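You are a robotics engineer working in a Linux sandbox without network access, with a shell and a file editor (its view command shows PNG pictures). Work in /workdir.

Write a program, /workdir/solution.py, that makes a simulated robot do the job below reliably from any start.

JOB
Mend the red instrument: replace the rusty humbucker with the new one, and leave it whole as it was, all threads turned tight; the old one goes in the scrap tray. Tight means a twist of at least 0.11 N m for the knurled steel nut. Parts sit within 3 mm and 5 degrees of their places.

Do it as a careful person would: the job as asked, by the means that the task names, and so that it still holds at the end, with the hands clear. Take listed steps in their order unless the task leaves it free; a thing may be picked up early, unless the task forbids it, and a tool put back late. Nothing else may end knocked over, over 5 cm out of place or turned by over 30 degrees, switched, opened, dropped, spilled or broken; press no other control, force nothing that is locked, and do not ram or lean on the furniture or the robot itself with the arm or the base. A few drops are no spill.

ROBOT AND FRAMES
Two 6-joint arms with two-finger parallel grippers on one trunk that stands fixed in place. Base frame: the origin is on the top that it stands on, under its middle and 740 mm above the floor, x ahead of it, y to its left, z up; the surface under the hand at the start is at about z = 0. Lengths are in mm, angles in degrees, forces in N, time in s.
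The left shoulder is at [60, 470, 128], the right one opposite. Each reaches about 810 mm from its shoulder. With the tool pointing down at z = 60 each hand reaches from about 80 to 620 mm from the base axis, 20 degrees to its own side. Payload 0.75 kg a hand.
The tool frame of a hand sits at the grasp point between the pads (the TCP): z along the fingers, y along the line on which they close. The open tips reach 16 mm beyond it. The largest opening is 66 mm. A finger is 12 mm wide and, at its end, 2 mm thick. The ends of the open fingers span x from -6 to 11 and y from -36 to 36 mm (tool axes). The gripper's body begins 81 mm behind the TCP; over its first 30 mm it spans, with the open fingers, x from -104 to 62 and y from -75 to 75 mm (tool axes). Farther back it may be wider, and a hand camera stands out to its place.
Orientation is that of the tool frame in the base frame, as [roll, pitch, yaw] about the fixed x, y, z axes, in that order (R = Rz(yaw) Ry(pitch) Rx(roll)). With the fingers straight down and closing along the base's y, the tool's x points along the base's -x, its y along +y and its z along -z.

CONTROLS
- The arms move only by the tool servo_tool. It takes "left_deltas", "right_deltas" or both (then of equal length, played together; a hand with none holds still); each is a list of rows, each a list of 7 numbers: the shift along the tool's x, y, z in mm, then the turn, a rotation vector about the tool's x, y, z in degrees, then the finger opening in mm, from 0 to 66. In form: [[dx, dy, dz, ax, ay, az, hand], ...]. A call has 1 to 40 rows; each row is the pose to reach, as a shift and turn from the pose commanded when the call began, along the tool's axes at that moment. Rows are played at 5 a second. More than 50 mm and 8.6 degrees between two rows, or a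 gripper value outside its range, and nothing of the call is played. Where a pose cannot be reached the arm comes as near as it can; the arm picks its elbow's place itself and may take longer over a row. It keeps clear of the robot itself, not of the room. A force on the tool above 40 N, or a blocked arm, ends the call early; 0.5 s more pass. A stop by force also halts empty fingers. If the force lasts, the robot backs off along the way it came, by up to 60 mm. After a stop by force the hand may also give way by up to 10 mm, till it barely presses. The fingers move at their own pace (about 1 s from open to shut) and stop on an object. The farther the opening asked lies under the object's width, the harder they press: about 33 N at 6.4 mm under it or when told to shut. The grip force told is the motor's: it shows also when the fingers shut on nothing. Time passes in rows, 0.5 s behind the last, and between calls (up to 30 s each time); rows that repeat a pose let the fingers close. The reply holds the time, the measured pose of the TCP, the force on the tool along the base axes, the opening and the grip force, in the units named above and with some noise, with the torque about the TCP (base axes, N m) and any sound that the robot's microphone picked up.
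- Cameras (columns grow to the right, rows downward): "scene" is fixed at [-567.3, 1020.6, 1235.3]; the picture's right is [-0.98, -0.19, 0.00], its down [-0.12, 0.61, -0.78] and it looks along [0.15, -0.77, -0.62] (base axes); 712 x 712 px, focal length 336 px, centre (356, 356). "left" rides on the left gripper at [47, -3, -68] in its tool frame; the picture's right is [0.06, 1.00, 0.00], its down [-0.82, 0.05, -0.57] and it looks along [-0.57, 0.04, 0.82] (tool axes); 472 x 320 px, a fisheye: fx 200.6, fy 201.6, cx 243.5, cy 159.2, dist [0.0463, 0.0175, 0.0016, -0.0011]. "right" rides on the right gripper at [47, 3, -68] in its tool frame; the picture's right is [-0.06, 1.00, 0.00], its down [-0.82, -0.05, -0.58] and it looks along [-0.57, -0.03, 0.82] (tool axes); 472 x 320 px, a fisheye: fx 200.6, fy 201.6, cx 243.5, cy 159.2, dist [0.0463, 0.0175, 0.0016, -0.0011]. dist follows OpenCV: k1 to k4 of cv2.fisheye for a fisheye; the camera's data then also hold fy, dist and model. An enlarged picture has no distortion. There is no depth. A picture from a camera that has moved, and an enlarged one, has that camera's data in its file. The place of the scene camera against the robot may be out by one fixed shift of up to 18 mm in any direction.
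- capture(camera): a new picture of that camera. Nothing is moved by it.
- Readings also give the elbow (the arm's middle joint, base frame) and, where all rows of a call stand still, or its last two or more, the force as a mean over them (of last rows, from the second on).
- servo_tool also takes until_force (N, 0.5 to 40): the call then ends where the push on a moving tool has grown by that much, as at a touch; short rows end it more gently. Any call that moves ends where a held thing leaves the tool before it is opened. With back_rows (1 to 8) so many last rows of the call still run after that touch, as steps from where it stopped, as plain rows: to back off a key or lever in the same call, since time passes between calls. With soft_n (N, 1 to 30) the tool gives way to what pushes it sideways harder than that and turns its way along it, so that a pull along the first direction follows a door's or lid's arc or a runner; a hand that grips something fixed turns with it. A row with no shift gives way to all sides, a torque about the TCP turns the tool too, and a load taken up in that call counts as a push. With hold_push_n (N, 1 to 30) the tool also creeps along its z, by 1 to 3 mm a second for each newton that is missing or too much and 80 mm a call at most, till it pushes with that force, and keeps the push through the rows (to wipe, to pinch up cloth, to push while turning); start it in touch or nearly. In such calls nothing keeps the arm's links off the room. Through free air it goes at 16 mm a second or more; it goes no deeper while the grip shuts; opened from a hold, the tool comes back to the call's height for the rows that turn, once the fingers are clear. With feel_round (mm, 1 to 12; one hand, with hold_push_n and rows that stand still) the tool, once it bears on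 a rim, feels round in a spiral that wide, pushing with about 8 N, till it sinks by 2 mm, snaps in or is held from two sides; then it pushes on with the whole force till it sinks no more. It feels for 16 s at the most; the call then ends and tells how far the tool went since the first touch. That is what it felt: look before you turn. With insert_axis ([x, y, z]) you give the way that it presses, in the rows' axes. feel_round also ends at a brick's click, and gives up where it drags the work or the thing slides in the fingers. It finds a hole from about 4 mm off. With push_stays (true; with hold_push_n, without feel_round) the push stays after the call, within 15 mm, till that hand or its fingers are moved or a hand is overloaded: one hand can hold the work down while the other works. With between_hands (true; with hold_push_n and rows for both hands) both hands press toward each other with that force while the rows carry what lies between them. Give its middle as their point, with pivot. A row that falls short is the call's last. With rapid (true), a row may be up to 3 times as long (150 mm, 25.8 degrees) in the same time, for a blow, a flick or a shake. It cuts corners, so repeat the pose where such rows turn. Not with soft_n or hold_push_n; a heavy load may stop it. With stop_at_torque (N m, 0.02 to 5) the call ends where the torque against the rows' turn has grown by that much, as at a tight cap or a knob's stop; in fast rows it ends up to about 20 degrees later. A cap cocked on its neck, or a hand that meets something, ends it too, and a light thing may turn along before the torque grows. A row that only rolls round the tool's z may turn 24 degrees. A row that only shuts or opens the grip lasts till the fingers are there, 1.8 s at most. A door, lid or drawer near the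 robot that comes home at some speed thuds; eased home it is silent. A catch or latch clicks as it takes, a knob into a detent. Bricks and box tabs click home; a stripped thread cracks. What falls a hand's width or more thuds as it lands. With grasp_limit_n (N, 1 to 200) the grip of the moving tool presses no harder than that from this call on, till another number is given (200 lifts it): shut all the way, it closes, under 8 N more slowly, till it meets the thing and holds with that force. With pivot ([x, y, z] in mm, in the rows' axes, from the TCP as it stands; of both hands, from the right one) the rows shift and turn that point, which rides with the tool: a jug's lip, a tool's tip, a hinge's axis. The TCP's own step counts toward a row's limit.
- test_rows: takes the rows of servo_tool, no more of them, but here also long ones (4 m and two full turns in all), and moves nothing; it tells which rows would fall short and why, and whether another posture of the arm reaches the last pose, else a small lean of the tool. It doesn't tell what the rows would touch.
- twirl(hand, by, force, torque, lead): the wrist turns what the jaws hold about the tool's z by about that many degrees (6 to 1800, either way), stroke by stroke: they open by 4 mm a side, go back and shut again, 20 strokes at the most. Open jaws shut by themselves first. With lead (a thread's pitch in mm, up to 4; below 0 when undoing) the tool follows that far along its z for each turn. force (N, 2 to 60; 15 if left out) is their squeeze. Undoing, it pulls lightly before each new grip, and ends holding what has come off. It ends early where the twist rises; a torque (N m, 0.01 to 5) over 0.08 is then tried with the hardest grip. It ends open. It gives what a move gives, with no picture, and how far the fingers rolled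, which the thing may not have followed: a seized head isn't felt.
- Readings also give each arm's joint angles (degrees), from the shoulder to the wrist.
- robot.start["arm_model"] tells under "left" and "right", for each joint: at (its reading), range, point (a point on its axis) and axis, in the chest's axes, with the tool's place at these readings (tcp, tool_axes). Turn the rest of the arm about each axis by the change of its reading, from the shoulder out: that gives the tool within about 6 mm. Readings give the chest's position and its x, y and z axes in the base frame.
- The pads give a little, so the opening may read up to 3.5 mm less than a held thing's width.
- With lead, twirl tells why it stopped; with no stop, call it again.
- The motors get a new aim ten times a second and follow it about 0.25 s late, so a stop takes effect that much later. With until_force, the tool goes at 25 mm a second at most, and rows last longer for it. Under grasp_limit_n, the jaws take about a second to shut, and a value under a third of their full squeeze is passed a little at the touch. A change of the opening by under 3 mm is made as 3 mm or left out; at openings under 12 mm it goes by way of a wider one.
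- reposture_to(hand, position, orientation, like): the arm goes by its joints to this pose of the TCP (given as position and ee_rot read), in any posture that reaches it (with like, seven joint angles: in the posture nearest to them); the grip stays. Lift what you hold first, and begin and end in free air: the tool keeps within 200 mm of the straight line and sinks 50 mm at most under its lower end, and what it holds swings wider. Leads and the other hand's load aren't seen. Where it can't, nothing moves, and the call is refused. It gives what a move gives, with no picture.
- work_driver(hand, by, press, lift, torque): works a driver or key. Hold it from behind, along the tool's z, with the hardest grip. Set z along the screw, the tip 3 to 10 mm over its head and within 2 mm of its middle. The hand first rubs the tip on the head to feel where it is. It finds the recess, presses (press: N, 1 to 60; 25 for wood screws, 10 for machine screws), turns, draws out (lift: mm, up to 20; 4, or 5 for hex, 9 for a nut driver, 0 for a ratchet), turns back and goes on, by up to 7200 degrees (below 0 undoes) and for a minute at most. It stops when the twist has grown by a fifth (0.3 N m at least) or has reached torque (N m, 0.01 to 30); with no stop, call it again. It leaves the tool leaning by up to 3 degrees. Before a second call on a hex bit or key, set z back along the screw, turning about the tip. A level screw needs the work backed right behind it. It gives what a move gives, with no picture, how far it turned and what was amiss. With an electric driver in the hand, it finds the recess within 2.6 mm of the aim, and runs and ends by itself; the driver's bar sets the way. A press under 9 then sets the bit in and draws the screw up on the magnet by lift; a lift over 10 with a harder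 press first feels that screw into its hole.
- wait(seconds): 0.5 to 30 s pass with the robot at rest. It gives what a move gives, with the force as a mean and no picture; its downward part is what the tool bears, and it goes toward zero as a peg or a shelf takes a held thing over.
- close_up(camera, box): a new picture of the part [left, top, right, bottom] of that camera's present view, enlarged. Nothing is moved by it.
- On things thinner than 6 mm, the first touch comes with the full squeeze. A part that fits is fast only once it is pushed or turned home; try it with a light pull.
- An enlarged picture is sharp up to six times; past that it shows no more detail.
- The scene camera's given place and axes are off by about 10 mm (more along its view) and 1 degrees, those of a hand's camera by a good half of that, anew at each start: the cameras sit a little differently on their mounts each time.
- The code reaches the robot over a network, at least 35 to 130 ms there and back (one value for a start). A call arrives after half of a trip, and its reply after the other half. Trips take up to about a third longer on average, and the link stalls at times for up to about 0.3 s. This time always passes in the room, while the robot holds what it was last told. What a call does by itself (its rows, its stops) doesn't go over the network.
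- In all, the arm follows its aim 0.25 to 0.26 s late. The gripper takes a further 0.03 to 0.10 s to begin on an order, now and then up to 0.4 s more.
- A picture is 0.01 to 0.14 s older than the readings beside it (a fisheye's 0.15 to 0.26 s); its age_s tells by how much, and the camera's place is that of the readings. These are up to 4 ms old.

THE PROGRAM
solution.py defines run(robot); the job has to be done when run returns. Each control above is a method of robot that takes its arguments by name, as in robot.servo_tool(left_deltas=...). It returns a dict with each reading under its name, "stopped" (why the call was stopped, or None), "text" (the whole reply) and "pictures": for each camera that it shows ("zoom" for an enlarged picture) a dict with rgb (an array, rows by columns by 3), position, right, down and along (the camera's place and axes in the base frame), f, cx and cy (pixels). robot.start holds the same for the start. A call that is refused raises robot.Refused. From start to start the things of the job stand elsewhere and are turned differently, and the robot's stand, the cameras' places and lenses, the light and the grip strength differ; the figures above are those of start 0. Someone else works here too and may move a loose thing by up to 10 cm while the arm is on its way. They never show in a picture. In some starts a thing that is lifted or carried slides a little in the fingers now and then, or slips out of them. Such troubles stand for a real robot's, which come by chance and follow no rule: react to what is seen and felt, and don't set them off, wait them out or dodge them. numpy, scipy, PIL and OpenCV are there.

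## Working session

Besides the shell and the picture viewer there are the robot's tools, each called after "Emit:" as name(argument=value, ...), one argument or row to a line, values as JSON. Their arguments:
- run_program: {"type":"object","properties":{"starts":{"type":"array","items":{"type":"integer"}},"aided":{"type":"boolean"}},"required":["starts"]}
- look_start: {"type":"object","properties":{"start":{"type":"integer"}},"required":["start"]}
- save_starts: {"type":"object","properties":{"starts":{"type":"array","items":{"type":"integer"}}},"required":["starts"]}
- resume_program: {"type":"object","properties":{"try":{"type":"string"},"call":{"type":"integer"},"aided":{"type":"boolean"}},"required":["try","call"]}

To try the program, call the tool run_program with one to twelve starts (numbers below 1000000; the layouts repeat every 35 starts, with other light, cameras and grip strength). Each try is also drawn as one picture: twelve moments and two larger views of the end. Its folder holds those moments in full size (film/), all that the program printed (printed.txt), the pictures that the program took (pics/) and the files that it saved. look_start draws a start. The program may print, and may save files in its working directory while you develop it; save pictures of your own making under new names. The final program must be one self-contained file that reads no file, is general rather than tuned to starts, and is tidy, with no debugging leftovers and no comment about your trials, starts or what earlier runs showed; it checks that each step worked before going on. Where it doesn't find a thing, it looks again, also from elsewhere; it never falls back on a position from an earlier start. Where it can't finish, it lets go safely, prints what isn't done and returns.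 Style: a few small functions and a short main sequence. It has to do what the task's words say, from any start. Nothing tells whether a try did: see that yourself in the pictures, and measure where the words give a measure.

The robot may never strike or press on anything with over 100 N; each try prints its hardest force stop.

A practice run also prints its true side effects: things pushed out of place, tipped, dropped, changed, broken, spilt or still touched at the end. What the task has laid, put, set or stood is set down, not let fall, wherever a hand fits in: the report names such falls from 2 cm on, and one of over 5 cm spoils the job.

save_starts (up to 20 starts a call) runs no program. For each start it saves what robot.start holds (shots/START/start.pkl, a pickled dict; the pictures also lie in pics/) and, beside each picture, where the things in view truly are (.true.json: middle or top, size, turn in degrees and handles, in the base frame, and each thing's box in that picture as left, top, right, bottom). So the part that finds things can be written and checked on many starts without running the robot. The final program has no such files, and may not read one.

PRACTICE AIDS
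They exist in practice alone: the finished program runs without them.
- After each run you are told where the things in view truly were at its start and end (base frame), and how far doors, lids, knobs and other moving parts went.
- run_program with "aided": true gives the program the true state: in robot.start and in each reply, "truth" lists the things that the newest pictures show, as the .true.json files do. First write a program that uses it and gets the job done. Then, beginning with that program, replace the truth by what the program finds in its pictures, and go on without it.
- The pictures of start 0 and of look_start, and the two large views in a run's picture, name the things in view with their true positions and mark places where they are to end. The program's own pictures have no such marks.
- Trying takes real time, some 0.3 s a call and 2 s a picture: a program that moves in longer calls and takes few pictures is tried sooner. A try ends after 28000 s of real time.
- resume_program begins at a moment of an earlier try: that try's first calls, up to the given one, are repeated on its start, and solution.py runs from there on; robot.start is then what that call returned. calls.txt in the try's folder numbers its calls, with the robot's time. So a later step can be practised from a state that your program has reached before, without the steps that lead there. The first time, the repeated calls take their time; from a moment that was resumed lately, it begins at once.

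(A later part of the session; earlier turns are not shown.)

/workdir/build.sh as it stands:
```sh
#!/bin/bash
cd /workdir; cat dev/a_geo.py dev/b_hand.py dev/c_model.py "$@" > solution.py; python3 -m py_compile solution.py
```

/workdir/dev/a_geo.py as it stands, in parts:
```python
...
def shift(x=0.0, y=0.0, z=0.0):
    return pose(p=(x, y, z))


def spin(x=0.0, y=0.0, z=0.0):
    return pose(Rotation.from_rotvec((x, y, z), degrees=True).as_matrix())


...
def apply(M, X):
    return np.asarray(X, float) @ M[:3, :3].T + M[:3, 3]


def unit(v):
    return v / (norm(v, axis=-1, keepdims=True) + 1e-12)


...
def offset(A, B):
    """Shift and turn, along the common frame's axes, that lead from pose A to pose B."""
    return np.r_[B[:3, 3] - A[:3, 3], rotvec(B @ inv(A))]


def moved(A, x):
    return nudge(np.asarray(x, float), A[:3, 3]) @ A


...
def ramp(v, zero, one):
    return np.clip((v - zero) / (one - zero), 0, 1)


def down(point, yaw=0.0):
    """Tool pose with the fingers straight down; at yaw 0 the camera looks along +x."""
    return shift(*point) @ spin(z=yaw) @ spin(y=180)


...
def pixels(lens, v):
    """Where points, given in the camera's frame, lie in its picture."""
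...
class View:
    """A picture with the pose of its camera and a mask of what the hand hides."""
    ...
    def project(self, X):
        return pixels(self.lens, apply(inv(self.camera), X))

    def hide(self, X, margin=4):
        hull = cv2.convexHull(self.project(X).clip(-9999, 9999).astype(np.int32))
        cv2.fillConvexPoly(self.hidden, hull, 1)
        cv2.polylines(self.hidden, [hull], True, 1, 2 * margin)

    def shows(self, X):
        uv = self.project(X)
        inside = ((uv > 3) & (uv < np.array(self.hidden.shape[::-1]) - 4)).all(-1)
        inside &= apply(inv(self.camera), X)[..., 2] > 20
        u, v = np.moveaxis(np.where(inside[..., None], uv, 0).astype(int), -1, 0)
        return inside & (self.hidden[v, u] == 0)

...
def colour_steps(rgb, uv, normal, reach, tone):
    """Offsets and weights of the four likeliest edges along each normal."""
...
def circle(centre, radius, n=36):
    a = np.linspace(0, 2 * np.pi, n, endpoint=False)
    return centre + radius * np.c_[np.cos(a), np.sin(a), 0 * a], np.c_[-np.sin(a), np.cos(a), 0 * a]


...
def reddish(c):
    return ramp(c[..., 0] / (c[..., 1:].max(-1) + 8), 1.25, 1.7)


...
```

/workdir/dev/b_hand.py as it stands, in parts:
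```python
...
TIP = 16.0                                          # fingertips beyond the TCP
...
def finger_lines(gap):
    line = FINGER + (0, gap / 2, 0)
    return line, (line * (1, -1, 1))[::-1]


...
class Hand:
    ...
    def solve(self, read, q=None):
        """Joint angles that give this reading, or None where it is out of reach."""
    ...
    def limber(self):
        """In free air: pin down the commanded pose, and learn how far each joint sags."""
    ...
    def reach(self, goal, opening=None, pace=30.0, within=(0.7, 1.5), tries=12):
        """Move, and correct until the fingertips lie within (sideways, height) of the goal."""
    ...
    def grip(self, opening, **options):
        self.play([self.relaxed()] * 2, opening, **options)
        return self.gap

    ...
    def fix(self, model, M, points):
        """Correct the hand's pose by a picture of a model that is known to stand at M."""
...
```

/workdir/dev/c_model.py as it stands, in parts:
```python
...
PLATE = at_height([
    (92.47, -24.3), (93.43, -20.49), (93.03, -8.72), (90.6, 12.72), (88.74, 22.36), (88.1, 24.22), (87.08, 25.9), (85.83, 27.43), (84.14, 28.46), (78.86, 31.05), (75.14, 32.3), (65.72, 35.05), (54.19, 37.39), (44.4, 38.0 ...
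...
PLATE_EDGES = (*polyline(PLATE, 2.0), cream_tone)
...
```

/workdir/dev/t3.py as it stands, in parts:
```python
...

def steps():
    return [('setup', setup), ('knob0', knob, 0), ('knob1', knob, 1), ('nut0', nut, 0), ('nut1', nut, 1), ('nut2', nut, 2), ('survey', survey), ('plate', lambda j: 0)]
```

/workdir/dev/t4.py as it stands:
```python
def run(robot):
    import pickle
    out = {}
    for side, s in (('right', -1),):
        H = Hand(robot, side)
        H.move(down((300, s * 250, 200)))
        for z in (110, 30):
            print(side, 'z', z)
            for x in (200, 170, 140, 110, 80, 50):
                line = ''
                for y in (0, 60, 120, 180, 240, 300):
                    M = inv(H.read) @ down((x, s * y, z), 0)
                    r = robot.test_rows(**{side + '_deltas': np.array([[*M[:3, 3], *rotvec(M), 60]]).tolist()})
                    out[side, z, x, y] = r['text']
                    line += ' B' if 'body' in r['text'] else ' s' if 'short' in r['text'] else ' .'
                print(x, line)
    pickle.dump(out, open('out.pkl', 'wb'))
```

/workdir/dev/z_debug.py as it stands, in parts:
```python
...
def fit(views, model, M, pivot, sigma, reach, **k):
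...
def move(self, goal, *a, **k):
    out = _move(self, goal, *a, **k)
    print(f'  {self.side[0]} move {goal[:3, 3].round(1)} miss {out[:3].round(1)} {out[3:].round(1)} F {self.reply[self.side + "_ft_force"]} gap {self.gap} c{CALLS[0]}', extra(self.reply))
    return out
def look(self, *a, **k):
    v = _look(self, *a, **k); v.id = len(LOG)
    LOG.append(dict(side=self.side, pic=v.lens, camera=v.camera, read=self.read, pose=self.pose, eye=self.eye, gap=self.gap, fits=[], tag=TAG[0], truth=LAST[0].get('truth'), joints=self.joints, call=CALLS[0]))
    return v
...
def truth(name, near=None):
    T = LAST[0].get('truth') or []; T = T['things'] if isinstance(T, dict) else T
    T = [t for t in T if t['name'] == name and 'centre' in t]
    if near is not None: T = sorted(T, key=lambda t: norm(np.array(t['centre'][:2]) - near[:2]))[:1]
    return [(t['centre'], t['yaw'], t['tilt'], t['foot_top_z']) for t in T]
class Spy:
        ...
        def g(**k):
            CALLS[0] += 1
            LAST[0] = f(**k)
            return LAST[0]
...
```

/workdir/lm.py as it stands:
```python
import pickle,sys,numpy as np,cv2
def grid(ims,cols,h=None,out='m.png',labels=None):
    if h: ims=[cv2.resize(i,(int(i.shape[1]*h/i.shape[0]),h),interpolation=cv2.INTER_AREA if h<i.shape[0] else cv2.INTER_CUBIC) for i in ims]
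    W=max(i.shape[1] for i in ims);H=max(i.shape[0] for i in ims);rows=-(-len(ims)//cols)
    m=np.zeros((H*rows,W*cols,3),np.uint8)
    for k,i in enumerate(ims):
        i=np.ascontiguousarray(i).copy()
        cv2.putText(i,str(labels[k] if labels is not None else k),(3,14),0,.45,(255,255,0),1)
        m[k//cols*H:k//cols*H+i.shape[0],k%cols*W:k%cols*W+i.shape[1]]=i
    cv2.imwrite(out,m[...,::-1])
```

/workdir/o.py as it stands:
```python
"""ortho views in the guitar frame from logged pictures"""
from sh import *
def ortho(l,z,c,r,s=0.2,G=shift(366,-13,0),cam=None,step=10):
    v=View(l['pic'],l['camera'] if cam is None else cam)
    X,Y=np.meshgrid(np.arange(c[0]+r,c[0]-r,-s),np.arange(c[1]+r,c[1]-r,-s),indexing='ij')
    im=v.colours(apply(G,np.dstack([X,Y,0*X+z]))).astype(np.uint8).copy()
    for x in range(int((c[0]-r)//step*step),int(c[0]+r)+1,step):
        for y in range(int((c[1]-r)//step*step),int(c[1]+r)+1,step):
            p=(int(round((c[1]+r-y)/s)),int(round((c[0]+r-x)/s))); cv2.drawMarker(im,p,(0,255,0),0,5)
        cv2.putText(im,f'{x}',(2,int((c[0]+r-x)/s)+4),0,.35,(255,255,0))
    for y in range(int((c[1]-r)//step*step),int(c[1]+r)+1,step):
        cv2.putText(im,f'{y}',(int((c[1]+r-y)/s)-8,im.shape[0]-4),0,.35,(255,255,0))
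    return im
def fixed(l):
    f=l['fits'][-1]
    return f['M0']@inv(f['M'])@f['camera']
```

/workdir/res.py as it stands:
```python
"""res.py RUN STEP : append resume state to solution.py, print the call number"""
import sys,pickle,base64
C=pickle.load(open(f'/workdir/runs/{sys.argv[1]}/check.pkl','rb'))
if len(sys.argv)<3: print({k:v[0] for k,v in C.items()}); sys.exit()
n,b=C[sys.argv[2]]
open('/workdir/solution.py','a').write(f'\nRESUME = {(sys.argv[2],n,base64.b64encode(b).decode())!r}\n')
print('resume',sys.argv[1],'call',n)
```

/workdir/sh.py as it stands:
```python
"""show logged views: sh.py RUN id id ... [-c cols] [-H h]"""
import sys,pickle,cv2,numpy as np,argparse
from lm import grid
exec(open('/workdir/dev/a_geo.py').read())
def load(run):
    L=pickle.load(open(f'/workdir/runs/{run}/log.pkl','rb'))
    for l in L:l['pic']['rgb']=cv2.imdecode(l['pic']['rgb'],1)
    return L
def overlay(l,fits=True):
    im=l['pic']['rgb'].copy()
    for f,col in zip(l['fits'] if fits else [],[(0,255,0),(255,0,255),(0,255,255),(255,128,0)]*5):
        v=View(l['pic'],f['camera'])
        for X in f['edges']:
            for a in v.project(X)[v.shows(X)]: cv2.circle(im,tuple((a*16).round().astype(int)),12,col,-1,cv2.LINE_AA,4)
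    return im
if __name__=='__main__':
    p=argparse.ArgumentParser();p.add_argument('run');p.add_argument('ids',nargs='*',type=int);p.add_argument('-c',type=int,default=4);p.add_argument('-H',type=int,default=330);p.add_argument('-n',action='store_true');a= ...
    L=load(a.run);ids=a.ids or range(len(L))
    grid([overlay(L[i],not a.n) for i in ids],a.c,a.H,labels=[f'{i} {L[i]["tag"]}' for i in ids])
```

View /workdir/m.png

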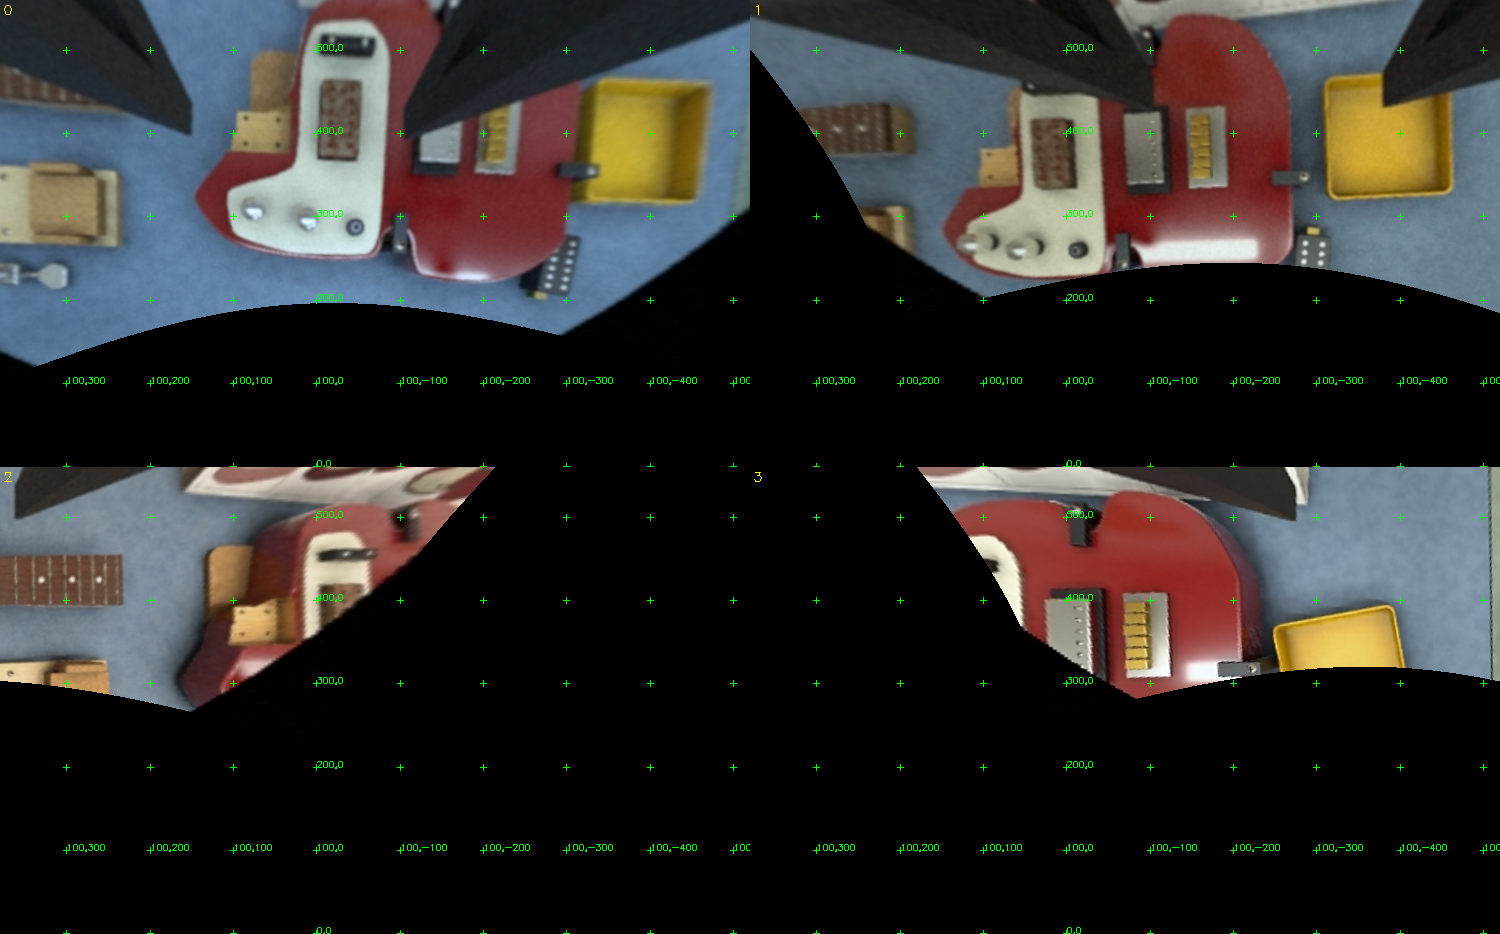

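```bash
cd /workdir && python3 - <<'EOF'
s=open('dev/t3.py').read()
s=s[:s.index('def steps():')]
s+='''
def rsurvey(j):
    L, R, G = j.L, j.R, j.G
    L.move(down((300, 200, 200)), 30)
    R.move(down((330, -150, 200)), 66)
    R.move(down((330, -60, 170))); R.limber()
    for p, yaw, tilt in [((340, -50, 190), 0, 0), ((370, -40, 150), 0, 10), ((340, -110, 170), 45, 0), ((366, -120, 160), 90, 0), ((300, -90, 180), 90, 0)]:
        R.move(down(p, yaw) @ spin(y=-tilt))
        R.fix(plate_model, G, PLATE)
        R.look(apply(G, [(-100, -150, 50), (100, -150, 50), (100, 100, 50), (-100, 100, 50)]))
    R.move(down((300, -250, 200)))

def plate(j):
    L, R, G = j.L, j.R, j.G
    at = lambda z: G @ shift(65.5, 4, z) @ spin(x=-25) @ down((0, 0, TIP), -90)
    L.move(at(130), 30); L.limber(); L.move(at(120)); L.fix(plate_model, G, PLATE)
    L.reach(at(80), within=(1, 3)); L.fix(plate_model, G, PLATE)
    L.look(apply(G, [(65, 0, 60)]), 45)
    L.reach(at(56.5), pace=5, within=(0.8, 1.2)); L.fix(plate_model, G, PLATE)
    L.look()
    L.grip(0); L.fix(plate_model, G, PLATE)
    R.move(down((240, -130, 170), 60)); R.fix(plate_model, G, PLATE)
    for z in (62, 68, 76, 86, 100):
        L.move(at(z), pace=2, free=False)
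        R.look(apply(G, PLATE)); L.look(); print(truth('scratch plate'))
    L.move(shift(z=20) @ at(100), pace=5)
    R.look(apply(G, PLATE))
    L.move(shift(-40, 210, 20) @ at(100), pace=15)
    R.look(apply(G, PLATE)); L.look()

def bare(j):
    L, R, G = j.L, j.R, j.G
    for p, yaw, tilt in [((340, -50, 190), 0, 0), ((370, -40, 150), 0, 10), ((340, -110, 170), 45, 0), ((366, -120, 160), 90, 0), ((300, -90, 180), 90, 0), ((366, -13, 120), 0, 0)]:
        R.move(down(p, yaw) @ spin(y=-tilt))
        R.look(apply(G, PLATE))
        R.look(apply(G, [(-100, -150, 50), (100, -150, 50), (100, 100, 50), (-100, 100, 50)]))
        R.look(apply(G, [(0, 0, 55)]), 60)

def steps():
    return [('plate', lambda j: 0), ('rsurvey', rsurvey), ('lift', plate), ('bare', bare), ('pull', lambda j: 0)]
'''
open('dev/t4.py','w').write(s)
EOF
./build.sh dev/t4.py dev/z_debug.py && python3 res.py 026_start3 plate
```

```text
resume 026_start3 call 294
```

Emit:
resume_program(
  try="026_start3",
  call=294,
  aided=true,
)

```text
start 3: the program ran to its end; ended at 479 s after 89 calls; force stops 0; side effects: scratch plate is still touched; picture: runs/027_start3/film.png
truly, at the start (base frame, mm): new humbucker middle [237.0, -276.0, 14.0], turned 84.0 degrees; scratch plate middle [349.0, 17.0, 58.0], turned -90.0 degrees; knurled steel nut middle [277.0, 65.0, 56.0], turned -90.0 degrees; knurled steel nut middle [270.0, 15.0, 56.0], turned -90.0 degrees; knurled steel nut middle [266.0, -33.0, 56.0], turned -90.0 degrees; dome knob middle [277.0, 65.0, 71.0], turned -90.0 degrees; dome knob middle [270.0, 15.0, 71.0], turned -90.0 degrees; rusty humbucker middle [366.0, -13.0, 50.0], turned -90.0 degrees; scrap tray top [375.0, -360.0, 4.0], turned -89.0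 degrees; scrap tray middle [375.0, -360.0, 15.0], turned -89.0 degrees; leaflet middle [620.0, -174.0, 133.0], turned -87.0 degrees; bass tuner middle [202.0, 325.0, 28.0], turned -92.0 degrees
truly, at the end (base frame, mm): new humbucker middle [237.0, -276.0, 14.0], turned 84.0 degrees; scratch plate middle [309.0, 224.0, 126.0], turned -89.0 degrees; knurled steel nut middle [225.0, 164.0, 4.0], turned -67.0 degrees; knurled steel nut middle [260.0, 183.0, 4.0], turned -68.0 degrees; dome knob middle [190.0, 199.0, 9.0], turned -88.0 degrees; dome knob middle [301.0, 182.0, 9.0], turned -88.0 degrees; rusty humbucker middle [366.0, -13.0, 50.0], turned -90.0 degrees; scrap tray top [375.0, -360.0, 4.0], turned -89.0 degrees; bass tuner middle [202.0, 325.0, 28.0], turned -92.0 degrees; leaflet middle [620.0, -174.0, 133.0], turned -87.0 degrees; bass neck middle [415.0, 566.0, 13.0], turned -90.0 degrees; scrap tray middle [375.0, -360.0, 15.0], turned -89.0 degrees; bass tuner middle [201.0, 555.0, 28.0], turned -94.0 degrees
```

```bash
cd /workdir && grep -v '^$' runs/027_start3/printed.txt | cut -c1-190 | sed -n '/== lift/,/== bare/p'; python3 sh.py 027_start3 12 13 14 15 17 18 19 22 25 26 27 28 29 30 31 32 -c 4 -H 300
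```

```text
== lift call 318
  l move [431.5  -2.2 144.5] miss [ 1.  -0.9  4.4] [-0.5 -0.   0.3] F [-8.4, 9.6, -2.7] gap 32.0 c319 
  l limber at [411.5  -3.9 131.4] j6 -47.7 F [9.9, -9.3, 0.4] T [-0.12, -0.19, 0.06] gap 32.0 c321 
  l limber at [447.8   4.1 114.8] j6 -49.8 F [-7.5, 7.8, -1.1] T [0.1, 0.16, 0.0] gap 32.0 c322 
  l limber at [411.2  -3.4 131.4] j6 -47.5 F [8.8, -10.0, 0.4] T [-0.14, -0.19, 0.04] gap 32.0 c323 
  l limber at [447.8   4.4 114.7] j6 -50.1 F [-7.8, 8.8, -1.6] T [0.03, 0.15, -0.02] gap 32.0 c324 
  l move [431.5  -2.2 134.5] miss [1.8 1.6 3.2] [-0.1  0.1  0.3] F [9.2, -10.4, 2.0] gap 32.0 c325 
   fit plate_model #[10] share 0.99 d [-1.44 -0.77 -2.34] [ 0.37 -0.19  0.85]
  l move [431.5  -2.2  94.5] miss [ 0.8 -1.6  0.5] [0.2 0.1 0. ] F [3.6, -4.1, 0.0] gap 32.0 c327 
  l move [431.6  -2.2  94.5] miss [-0.1 -0.1 -3.9] [ 0.2  0.1 -0.2] F [-7.4, 8.3, -1.5] gap 32.0 c328 
  l move [431.8  -1.8  94.5] miss [0.4 0.1 1.4] [ 0.1 -0.1 -0.1] F [4.5, -4.4, 1.4] gap 32.0 c329 
   fit plate_model #[11] share 0.94 d [-0.68 -0.27 -0.02] [-0.13  0.02 -0.56]
  l move [431.5  -2.2  71. ] miss [-1.1  0.2 -4.3] [ 0.3  0.2 -0.4] F [1.3, -1.6, 2.4] gap 32.0 c332 
  l move [431.4  -2.2  71. ] miss [0.5 0.2 0.5] [ 0.3 -0.1  0.2] F [5.2, -4.8, 2.1] gap 32.0 c333 
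   fit plate_model #[13] share 0.92 d [-0.25 -0.5   0.13] [-0.06  0.   -0.29]
  l grip at [431.2  -1.2  70.5] j6 -52.1 F [4.3, -4.4, 0.2] T [0.24, 0.26, -0.11] gap 11.2 c336 
   fit plate_model #[15] share 0.89 d [ 0.55  0.77 -0.07] [-0.09  0.   -0.05]
  r move [ 240. -130.  170.] miss [-0.2  0.1  0.7] [ 0.  -0.   0.1] F [-2.4, -4.5, -1.3] gap 66.0 c338 
   fit plate_model #[16] share 0.93 d [ 0.83 -0.11 -0.24] [ 0.26 -0.26  0.36]
  l move [431.5  -2.2  76.5] miss [0.7 0.1 1.2] [ 0.3 -0.  -0. ] F [-4.2, 3.0, -2.8] gap 11.2 c340 
[([350.0, 17.0, 63.0], -90.0, 0, [55.0, 72.0])]
  l move [431.5  -2.2  82.5] miss [ 0.   0.8 -0.7] [ 0.3 -0.1  0.2] F [-4.8, 4.6, -3.5] gap 11.2 c343 
[([350.0, 17.0, 71.0], -90.0, 0, [63.0, 80.0])]
  l move [431.5  -2.2  90.5] miss [0.4 0.6 1.3] [-0.  -0.3  0.4] F [0.1, -1.1, -4.4] gap 11.2 c346 
[([350.0, 18.0, 78.0], -91.0, 0, [69.0, 87.0])]
  l move [431.5  -2.2 100.5] miss [0.4 0.8 2.3] [-0.  -0.3  0.5] F [0.7, -1.1, -4.9] gap 11.2 c349 
[([350.0, 18.0, 87.0], -91.0, 0, [78.0, 96.0])]
  l move [431.5  -2.2 114.5] miss [ 0.7  0.4 -0.4] [ 0.1 -0.1  0.5] F [-0.5, 0.0, -4.3] gap 11.2 c352 
[([349.0, 18.0, 104.0], -91.0, 0, [95.0, 112.0])]
  l move [431.5  -2.2 134.5] miss [ 0.  -0.1 -2.1] [-0.   0.   0.3] F [-3.0, 2.8, -4.1] gap 11.2 c355 
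  l move [391.5 207.8 134.5] miss [ 0.1 -0.5 -5.5] [0.3 0.4 0. ] F [6.0, -2.8, 0.2] gap 11.2 c357 
== bare call 359
```

View /workdir/m.png

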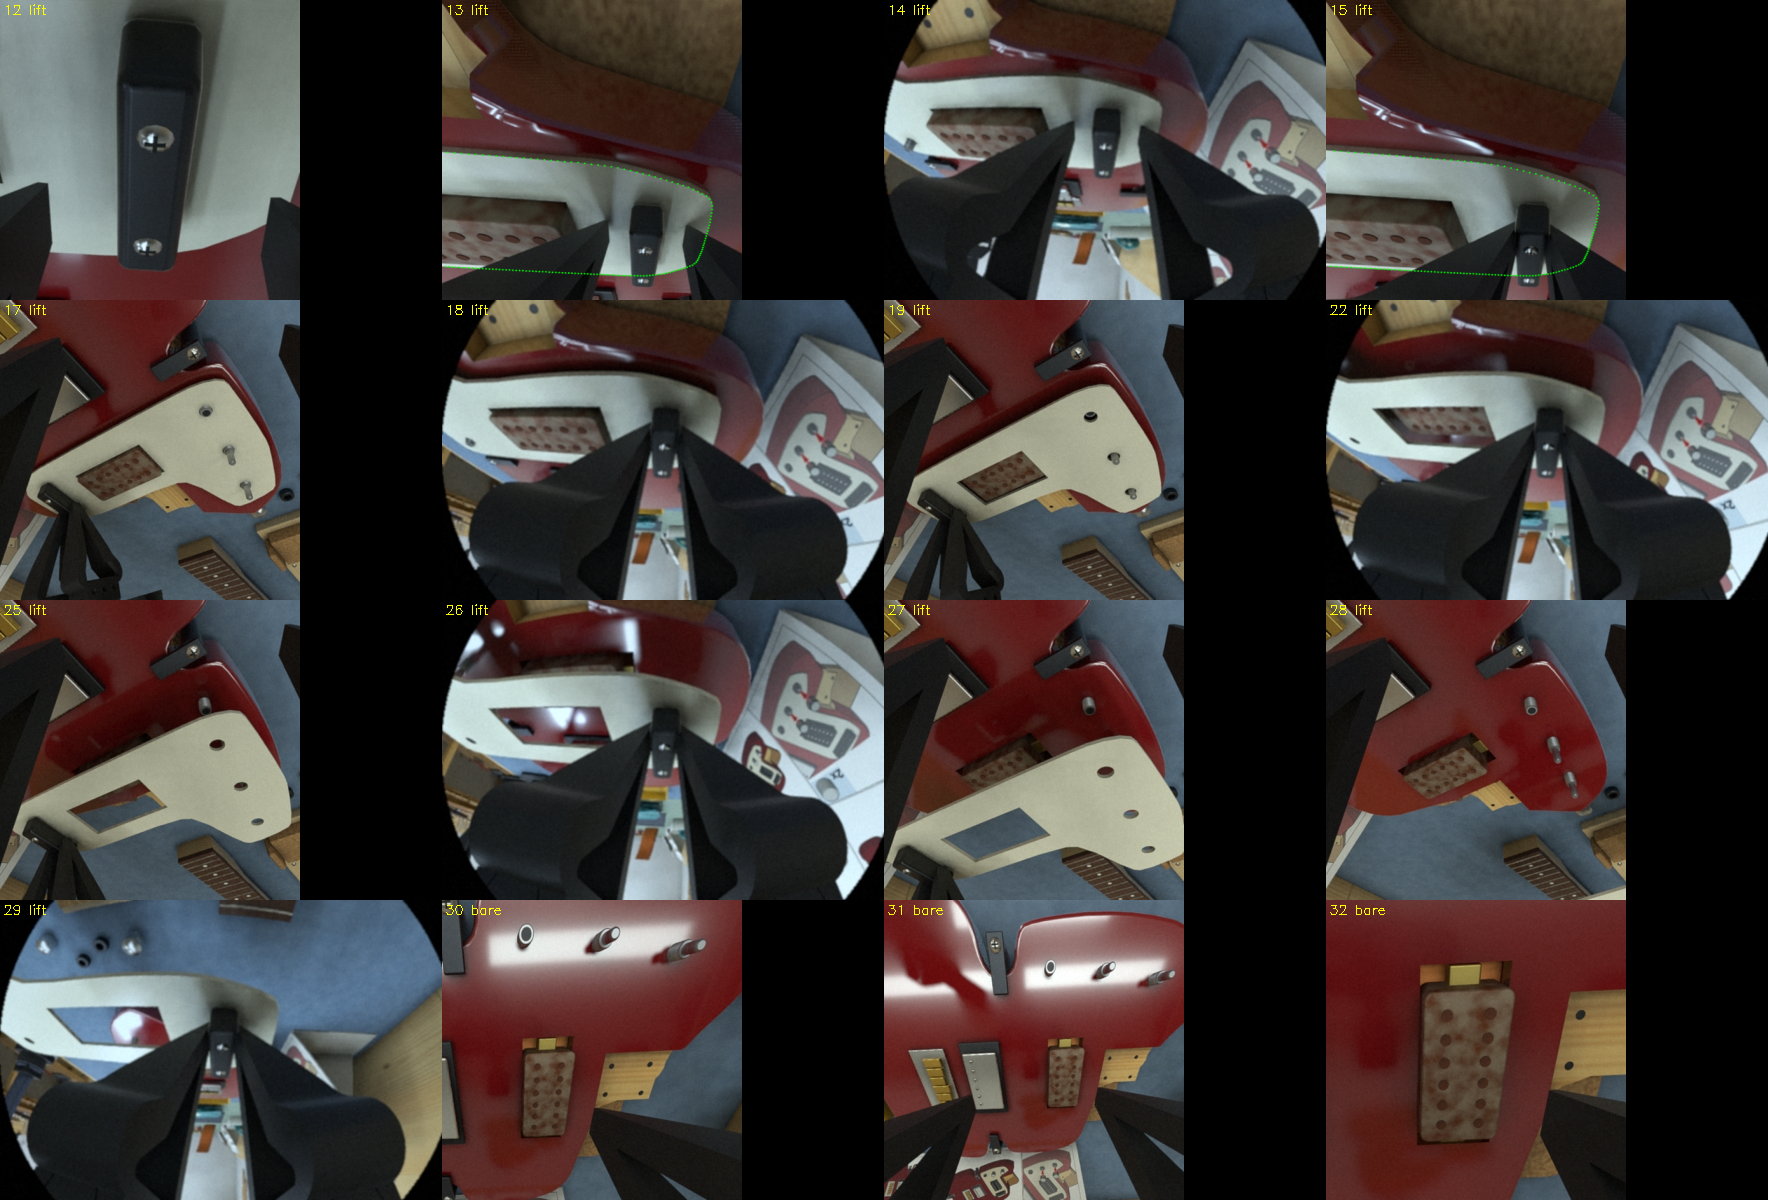

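```bash
cd /workdir && python3 sh.py 027_start3 34 35 37 40 43 47 -c 3 -H 472
```

```text
(no output)
```

View /workdir/m.png

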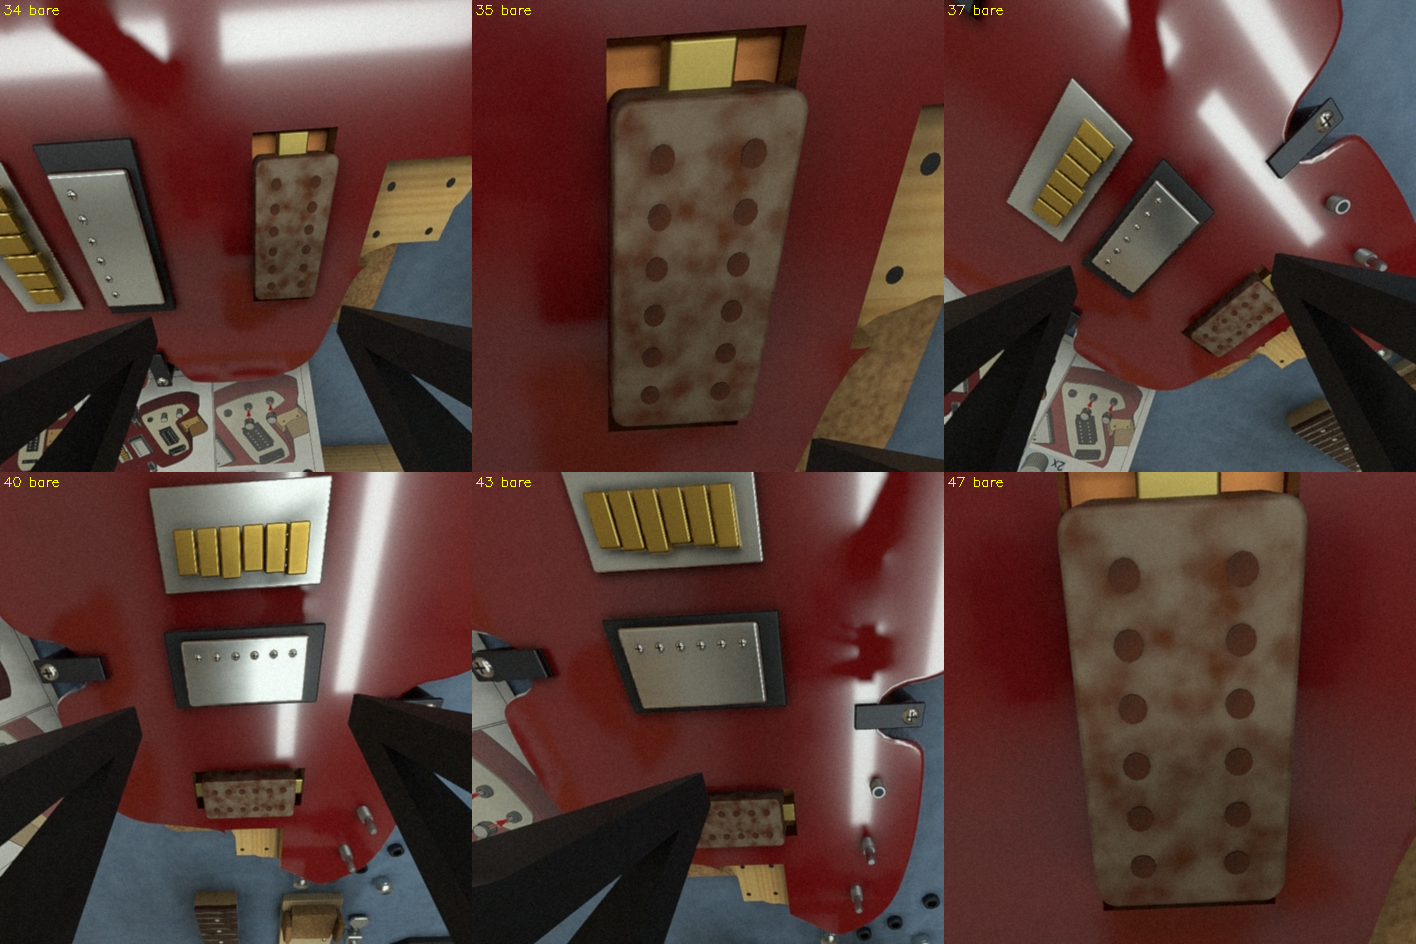

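```bash
cd /workdir && python3 - <<'EOF'
from o import *
L=load('027_start3')
ims=[ortho(L[i],50,(0,-90),70,0.25) for i in (1,3,5,7,9)]
ims.append(ortho(L[1],50,(0,50),70,0.25))
grid(ims,3)
EOF
```

```text
(no output)
```

View /workdir/m.png

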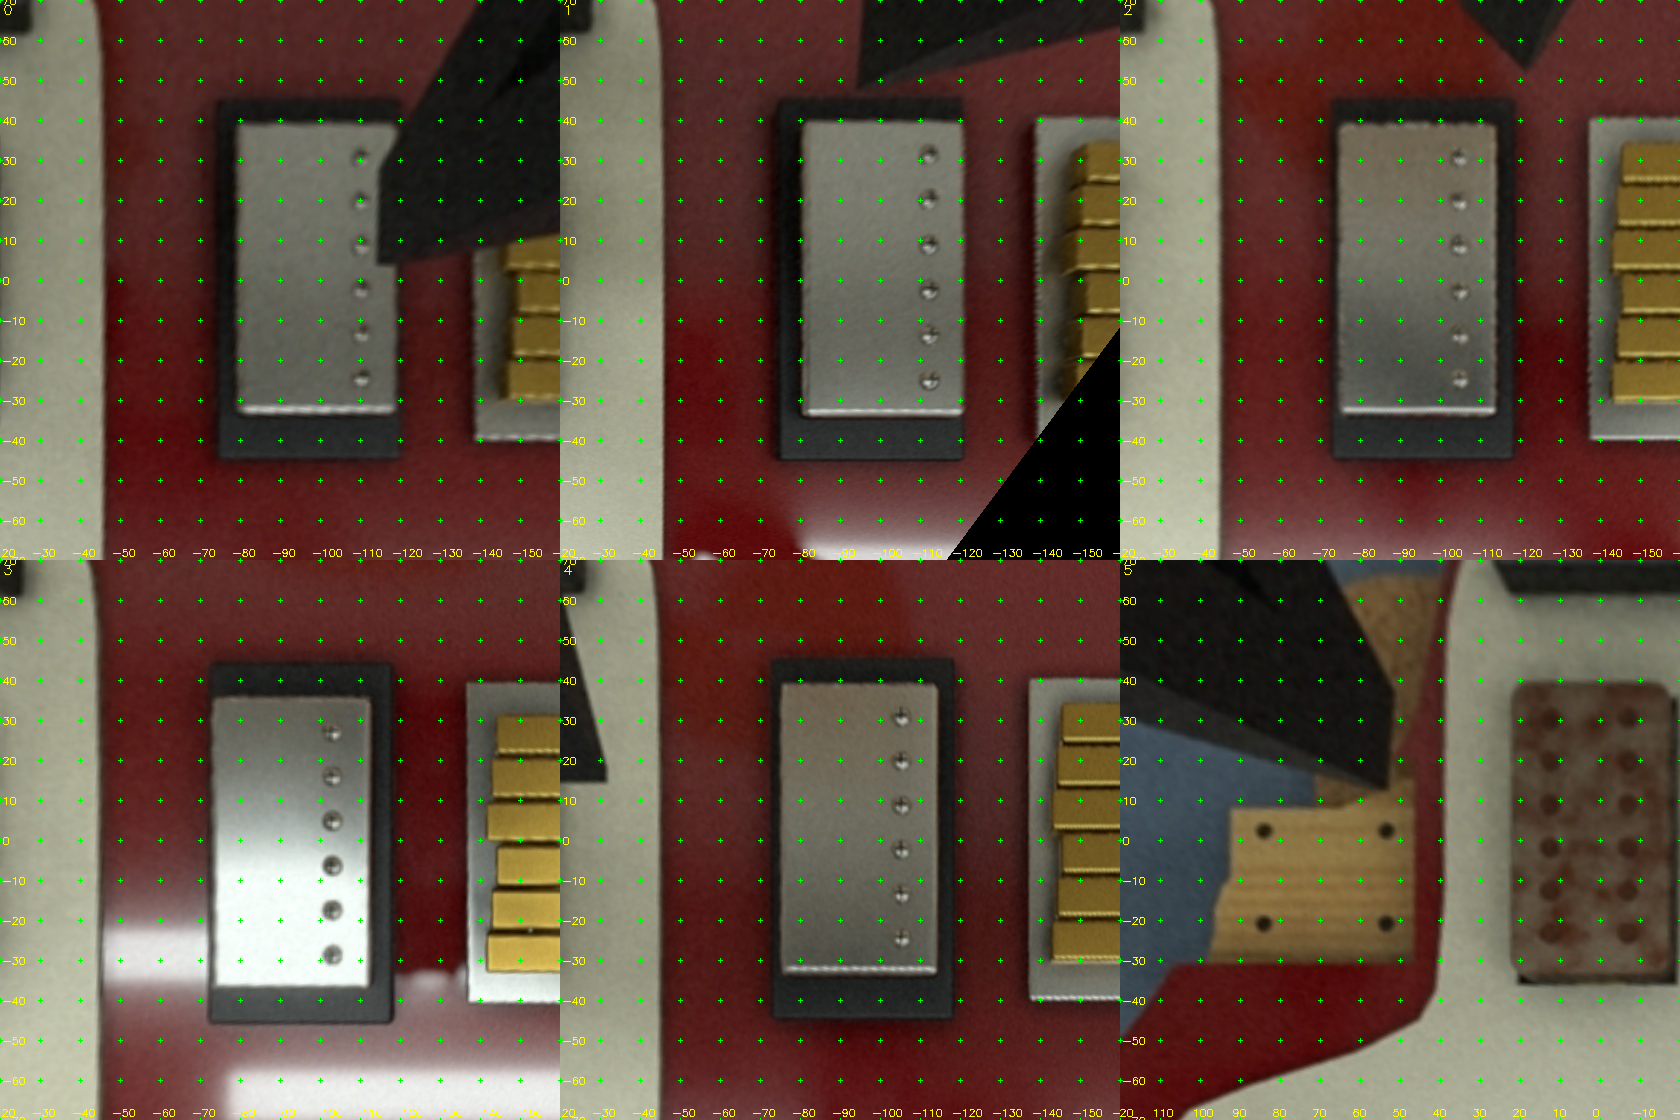

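```bash
cd /workdir
cat > pfit.py <<'EOF'
"""offline: fit model parameters and camera poses to logged pictures"""
from o import *
exec(open('/workdir/dev/b_hand.py').read()); exec(open('/workdir/dev/c_model.py').read())
from scipy.optimize import least_squares
np.set_printoptions(precision=2, suppress=True, linewidth=200)
G0=shift(366,-13,0)
def seg(a,b,n,trim=.06):
    a,b=np.array(a,float),np.array(b,float);t=np.linspace(trim,1-trim,n)[:,None]
    return a+t*(b-a),np.tile(unit(b-a),(n,1))
def cat(*s): return tuple(np.concatenate(p) for p in zip(*s))
def rect(x0,x1,y0,y1,z=0,n=20,trim=.08):
    P=[(x0,y0,z),(x1,y0,z),(x1,y1,z),(x0,y1,z)]
    return cat(*[seg(P[k],P[(k+1)%4],n,trim) for k in range(4)])
def pris(rim,lo,hi,eye):
    X,al=rim
    return np.c_[X[:,:2],np.where(np.cross(al,eye-X)[:,2]<0,lo,hi)],al
def anyt(a,b): return np.ones(a.shape[:-1])
def mkview(l,cam=None):
    v=View(l['pic'],l['camera'] if cam is None else cam); v.l=l
    H=v.camera@inv(l['eye'])
    for line in finger_lines(l['gap']):
        roots=line[[0,-1]]+2.2*(line[[0,-1]]-line[[1,-2]]); v.hide(apply(H,np.r_[line,roots]))
    return v
def pfit(views,model,p,free,reaches=(6,4,3,2,2),camsig=(3,3,3,1,1,1),quiet=False):
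    """model(p,eye,view)->[(X,along,tone)] in the frame of view.camera"""
    p=dict(p)
    for reach in reaches:
        obs=[]
        for v in views:
            o=[]
            for X,al,tone in model(p,v.camera[:3,3],v):
                uv=v.project(X);nr=unit(v.project(X+.05*al)-uv)[:,::-1]*(-1,1)
                pl,w=colour_steps(v.rgb,uv.clip(-999,999),nr,reach,tone)
                k=np.argmax(w*np.exp(-.5*(pl/(reach*.6))**2),1);pl=pl[np.arange(len(k)),k];w=w[np.arange(len(k)),k]*v.shows(X)
                o.append((uv+nr*pl[:,None],nr,np.sqrt(w*(w>.2))))
            obs.append(cat(*o))
        eyes=[v.camera[:3,3].copy() for v in views]
        def res(q,cams):
            out=[]
            for v,c,e,(t,nr,w) in zip(views,cams,eyes,obs):
                X=np.concatenate([m[0] for m in model(q,e,v)])
                out.append(((pixels(v.lens,apply(inv(c),X))-t)*nr).sum(1)*w)
            return out
        for it in range(3):
            cams=[v.camera for v in views]; r0=res(p,cams); n=len(free); N=n+6*len(views)
            Jp=[[(a-b)/.01 for a,b in zip(res({**p,k:p[k]+.01},cams),r0)] for k in free]
            Jc=[[(a-b)/.01 for a,b in zip(res(p,[moved(c,np.eye(6)[k]*.01) for c in cams]),r0)] for k in range(6)]
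            H=np.diag(np.r_[[1e-2]*n,np.tile(1/np.square(camsig),len(views))]);g=np.zeros(N)
            for i,r in enumerate(r0):
                J=np.array([a[i] for a in Jp]+[a[i] for a in Jc]).T;w=1/(1+(r/(reach/4))**2)**2
                ix=np.r_[np.arange(n),n+6*i+np.arange(6)].astype(int)
                H[np.ix_(ix,ix)]+=(J.T*w)@J;g[ix]+=(J.T*w)@r
            d=-np.linalg.solve(H,g)
            for k,x in zip(free,d):p[k]+=x
            for i,v in enumerate(views): v.camera=moved(v.camera,d[n+6*i:n+6*i+6])
    r0=res(p,[v.camera for v in views]);sd=np.sqrt(np.diag(inv(H)))[:n]*.5
    if not quiet:
        print('med',np.array([np.median(abs(r[o[2]>0])) for r,o in zip(r0,obs)]));print('n',[int((o[2]>0).sum()) for o in obs])
        print(' '.join(f'{k}={p[k]:.2f}({s:.2f})' for k,s in zip(free,sd)))
    return p
def draw(v,edges,s=1):
    im=cv2.resize(v.lens['rgb'],None,fx=s,fy=s,interpolation=cv2.INTER_CUBIC)
    for X,al,*_ in edges:
        for a in v.project(X)[v.shows(X)]: cv2.circle(im,tuple((((a+.5)*s-.5)*16).round().astype(int)),10,(0,255,0),-1,cv2.LINE_AA,4)
    return im
EOF
cat > p1.py <<'EOF'
from pfit import *
A=load('027_start3');B=load('026_start3')
def notred(a,b): return ramp(reddish(b)-reddish(a),.2,.6)
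def brighter(a,b): return ramp(a[...,1]-b[...,1],8,30)
def darker(a,b): return brighter(b,a)
def model(p,eye,v):
    E=[]
    if v.plate:
        E+=[PLATE_EDGES,(*pris(rect(p['t0'],p['t1'],-p['ty'],p['ty']),52,p['tz'],eye),dark_tone)]
        E+=[(*rect(-p['wx'],p['wx'],-p['wy'],p['wy'],52),dark_tone)]
    else:
        E+=[(*rect(-p['cx'],p['cx'],-p['cy'],p['cy'],50),anyt)]
    E+=[(*pris(rect(p['r0'],p['r1'],p['r2'],p['r3']),50,p['rz'],eye),notred)]
    E+=[(*pris(rect(p['c0'],p['c1'],p['c2'],p['c3']),p['cl'],p['cz'],eye),brighter)]
    E+=[(*pris(rect(p['b0'],p['b1'],p['b2'],p['b3']),50,p['bz'],eye),notred)]
    E+=[(*cat(seg((p['n0'],100,50),(p['n0'],46,50),20),seg((-30,p['n1'],50),(10,p['n1'],50),15)),notred)]
    E+=[(*circle(np.array([p['px2'],p['py2'],p['bush']]),p['jr'],16),darker)]
    for k in (0,1): E+=[(*circle(np.array([p[f'px{k}'],p[f'py{k}'],p['shaft']]),p['sr'],16),brighter)]
    return E
p=dict(t0=59.5,t1=71.5,ty=24,tz=64,wx=36.5,wy=20,cx=44,cy=20,r0=-44.5,r1=44.5,r2=-118,r3=-73,rz=53,c0=-35,c1=35,c2=-114.5,c3=-76.5,cl=53,cz=57,b0=-39.5,b1=39.5,b2=-180,b3=-137,bz=52,n0=-30.5,n1=46,
 px0=-89,py0=78,px1=-96,py1=28,px2=-100,py2=-20,bush=61,shaft=73,jr=3.2,sr=2.2)
V=[]
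for l in [A[i] for i in range(13)]+[B[i] for i in range(27,47)]:
    v=mkview(l,inv(G0)@(fixed(l) if l['fits'] else l['camera']));v.plate=True;V.append(v)
for i in range(30,45):
    v=mkview(A[i],inv(G0)@A[2*((i-30)//3)+1]['camera']@inv(A[2*((i-30)//3)+1]['pose'])@A[2*((i-30)//3)+1]['pose']);v.plate=False
    k=2*((i-30)//3)+1
    err=offset(A[k]['read'],A[k]['pose']); H=moved(A[i]['read'],err)@A[i]['eye']@inv(A[i]['camera'])
    v=mkview(A[i],inv(G0)@H@A[i]['camera']);v.plate=False;V.append(v)
pickle.dump((p,V),open('p1.pkl','wb'))
grid([draw(V[i],model(p,V[i].camera[:3,3],V[i])) for i in (1,5,7,13,16,17,34,37,40,43,46,47)],4,400)
EOF
python3 p1.py
```

```text
(no output)
```

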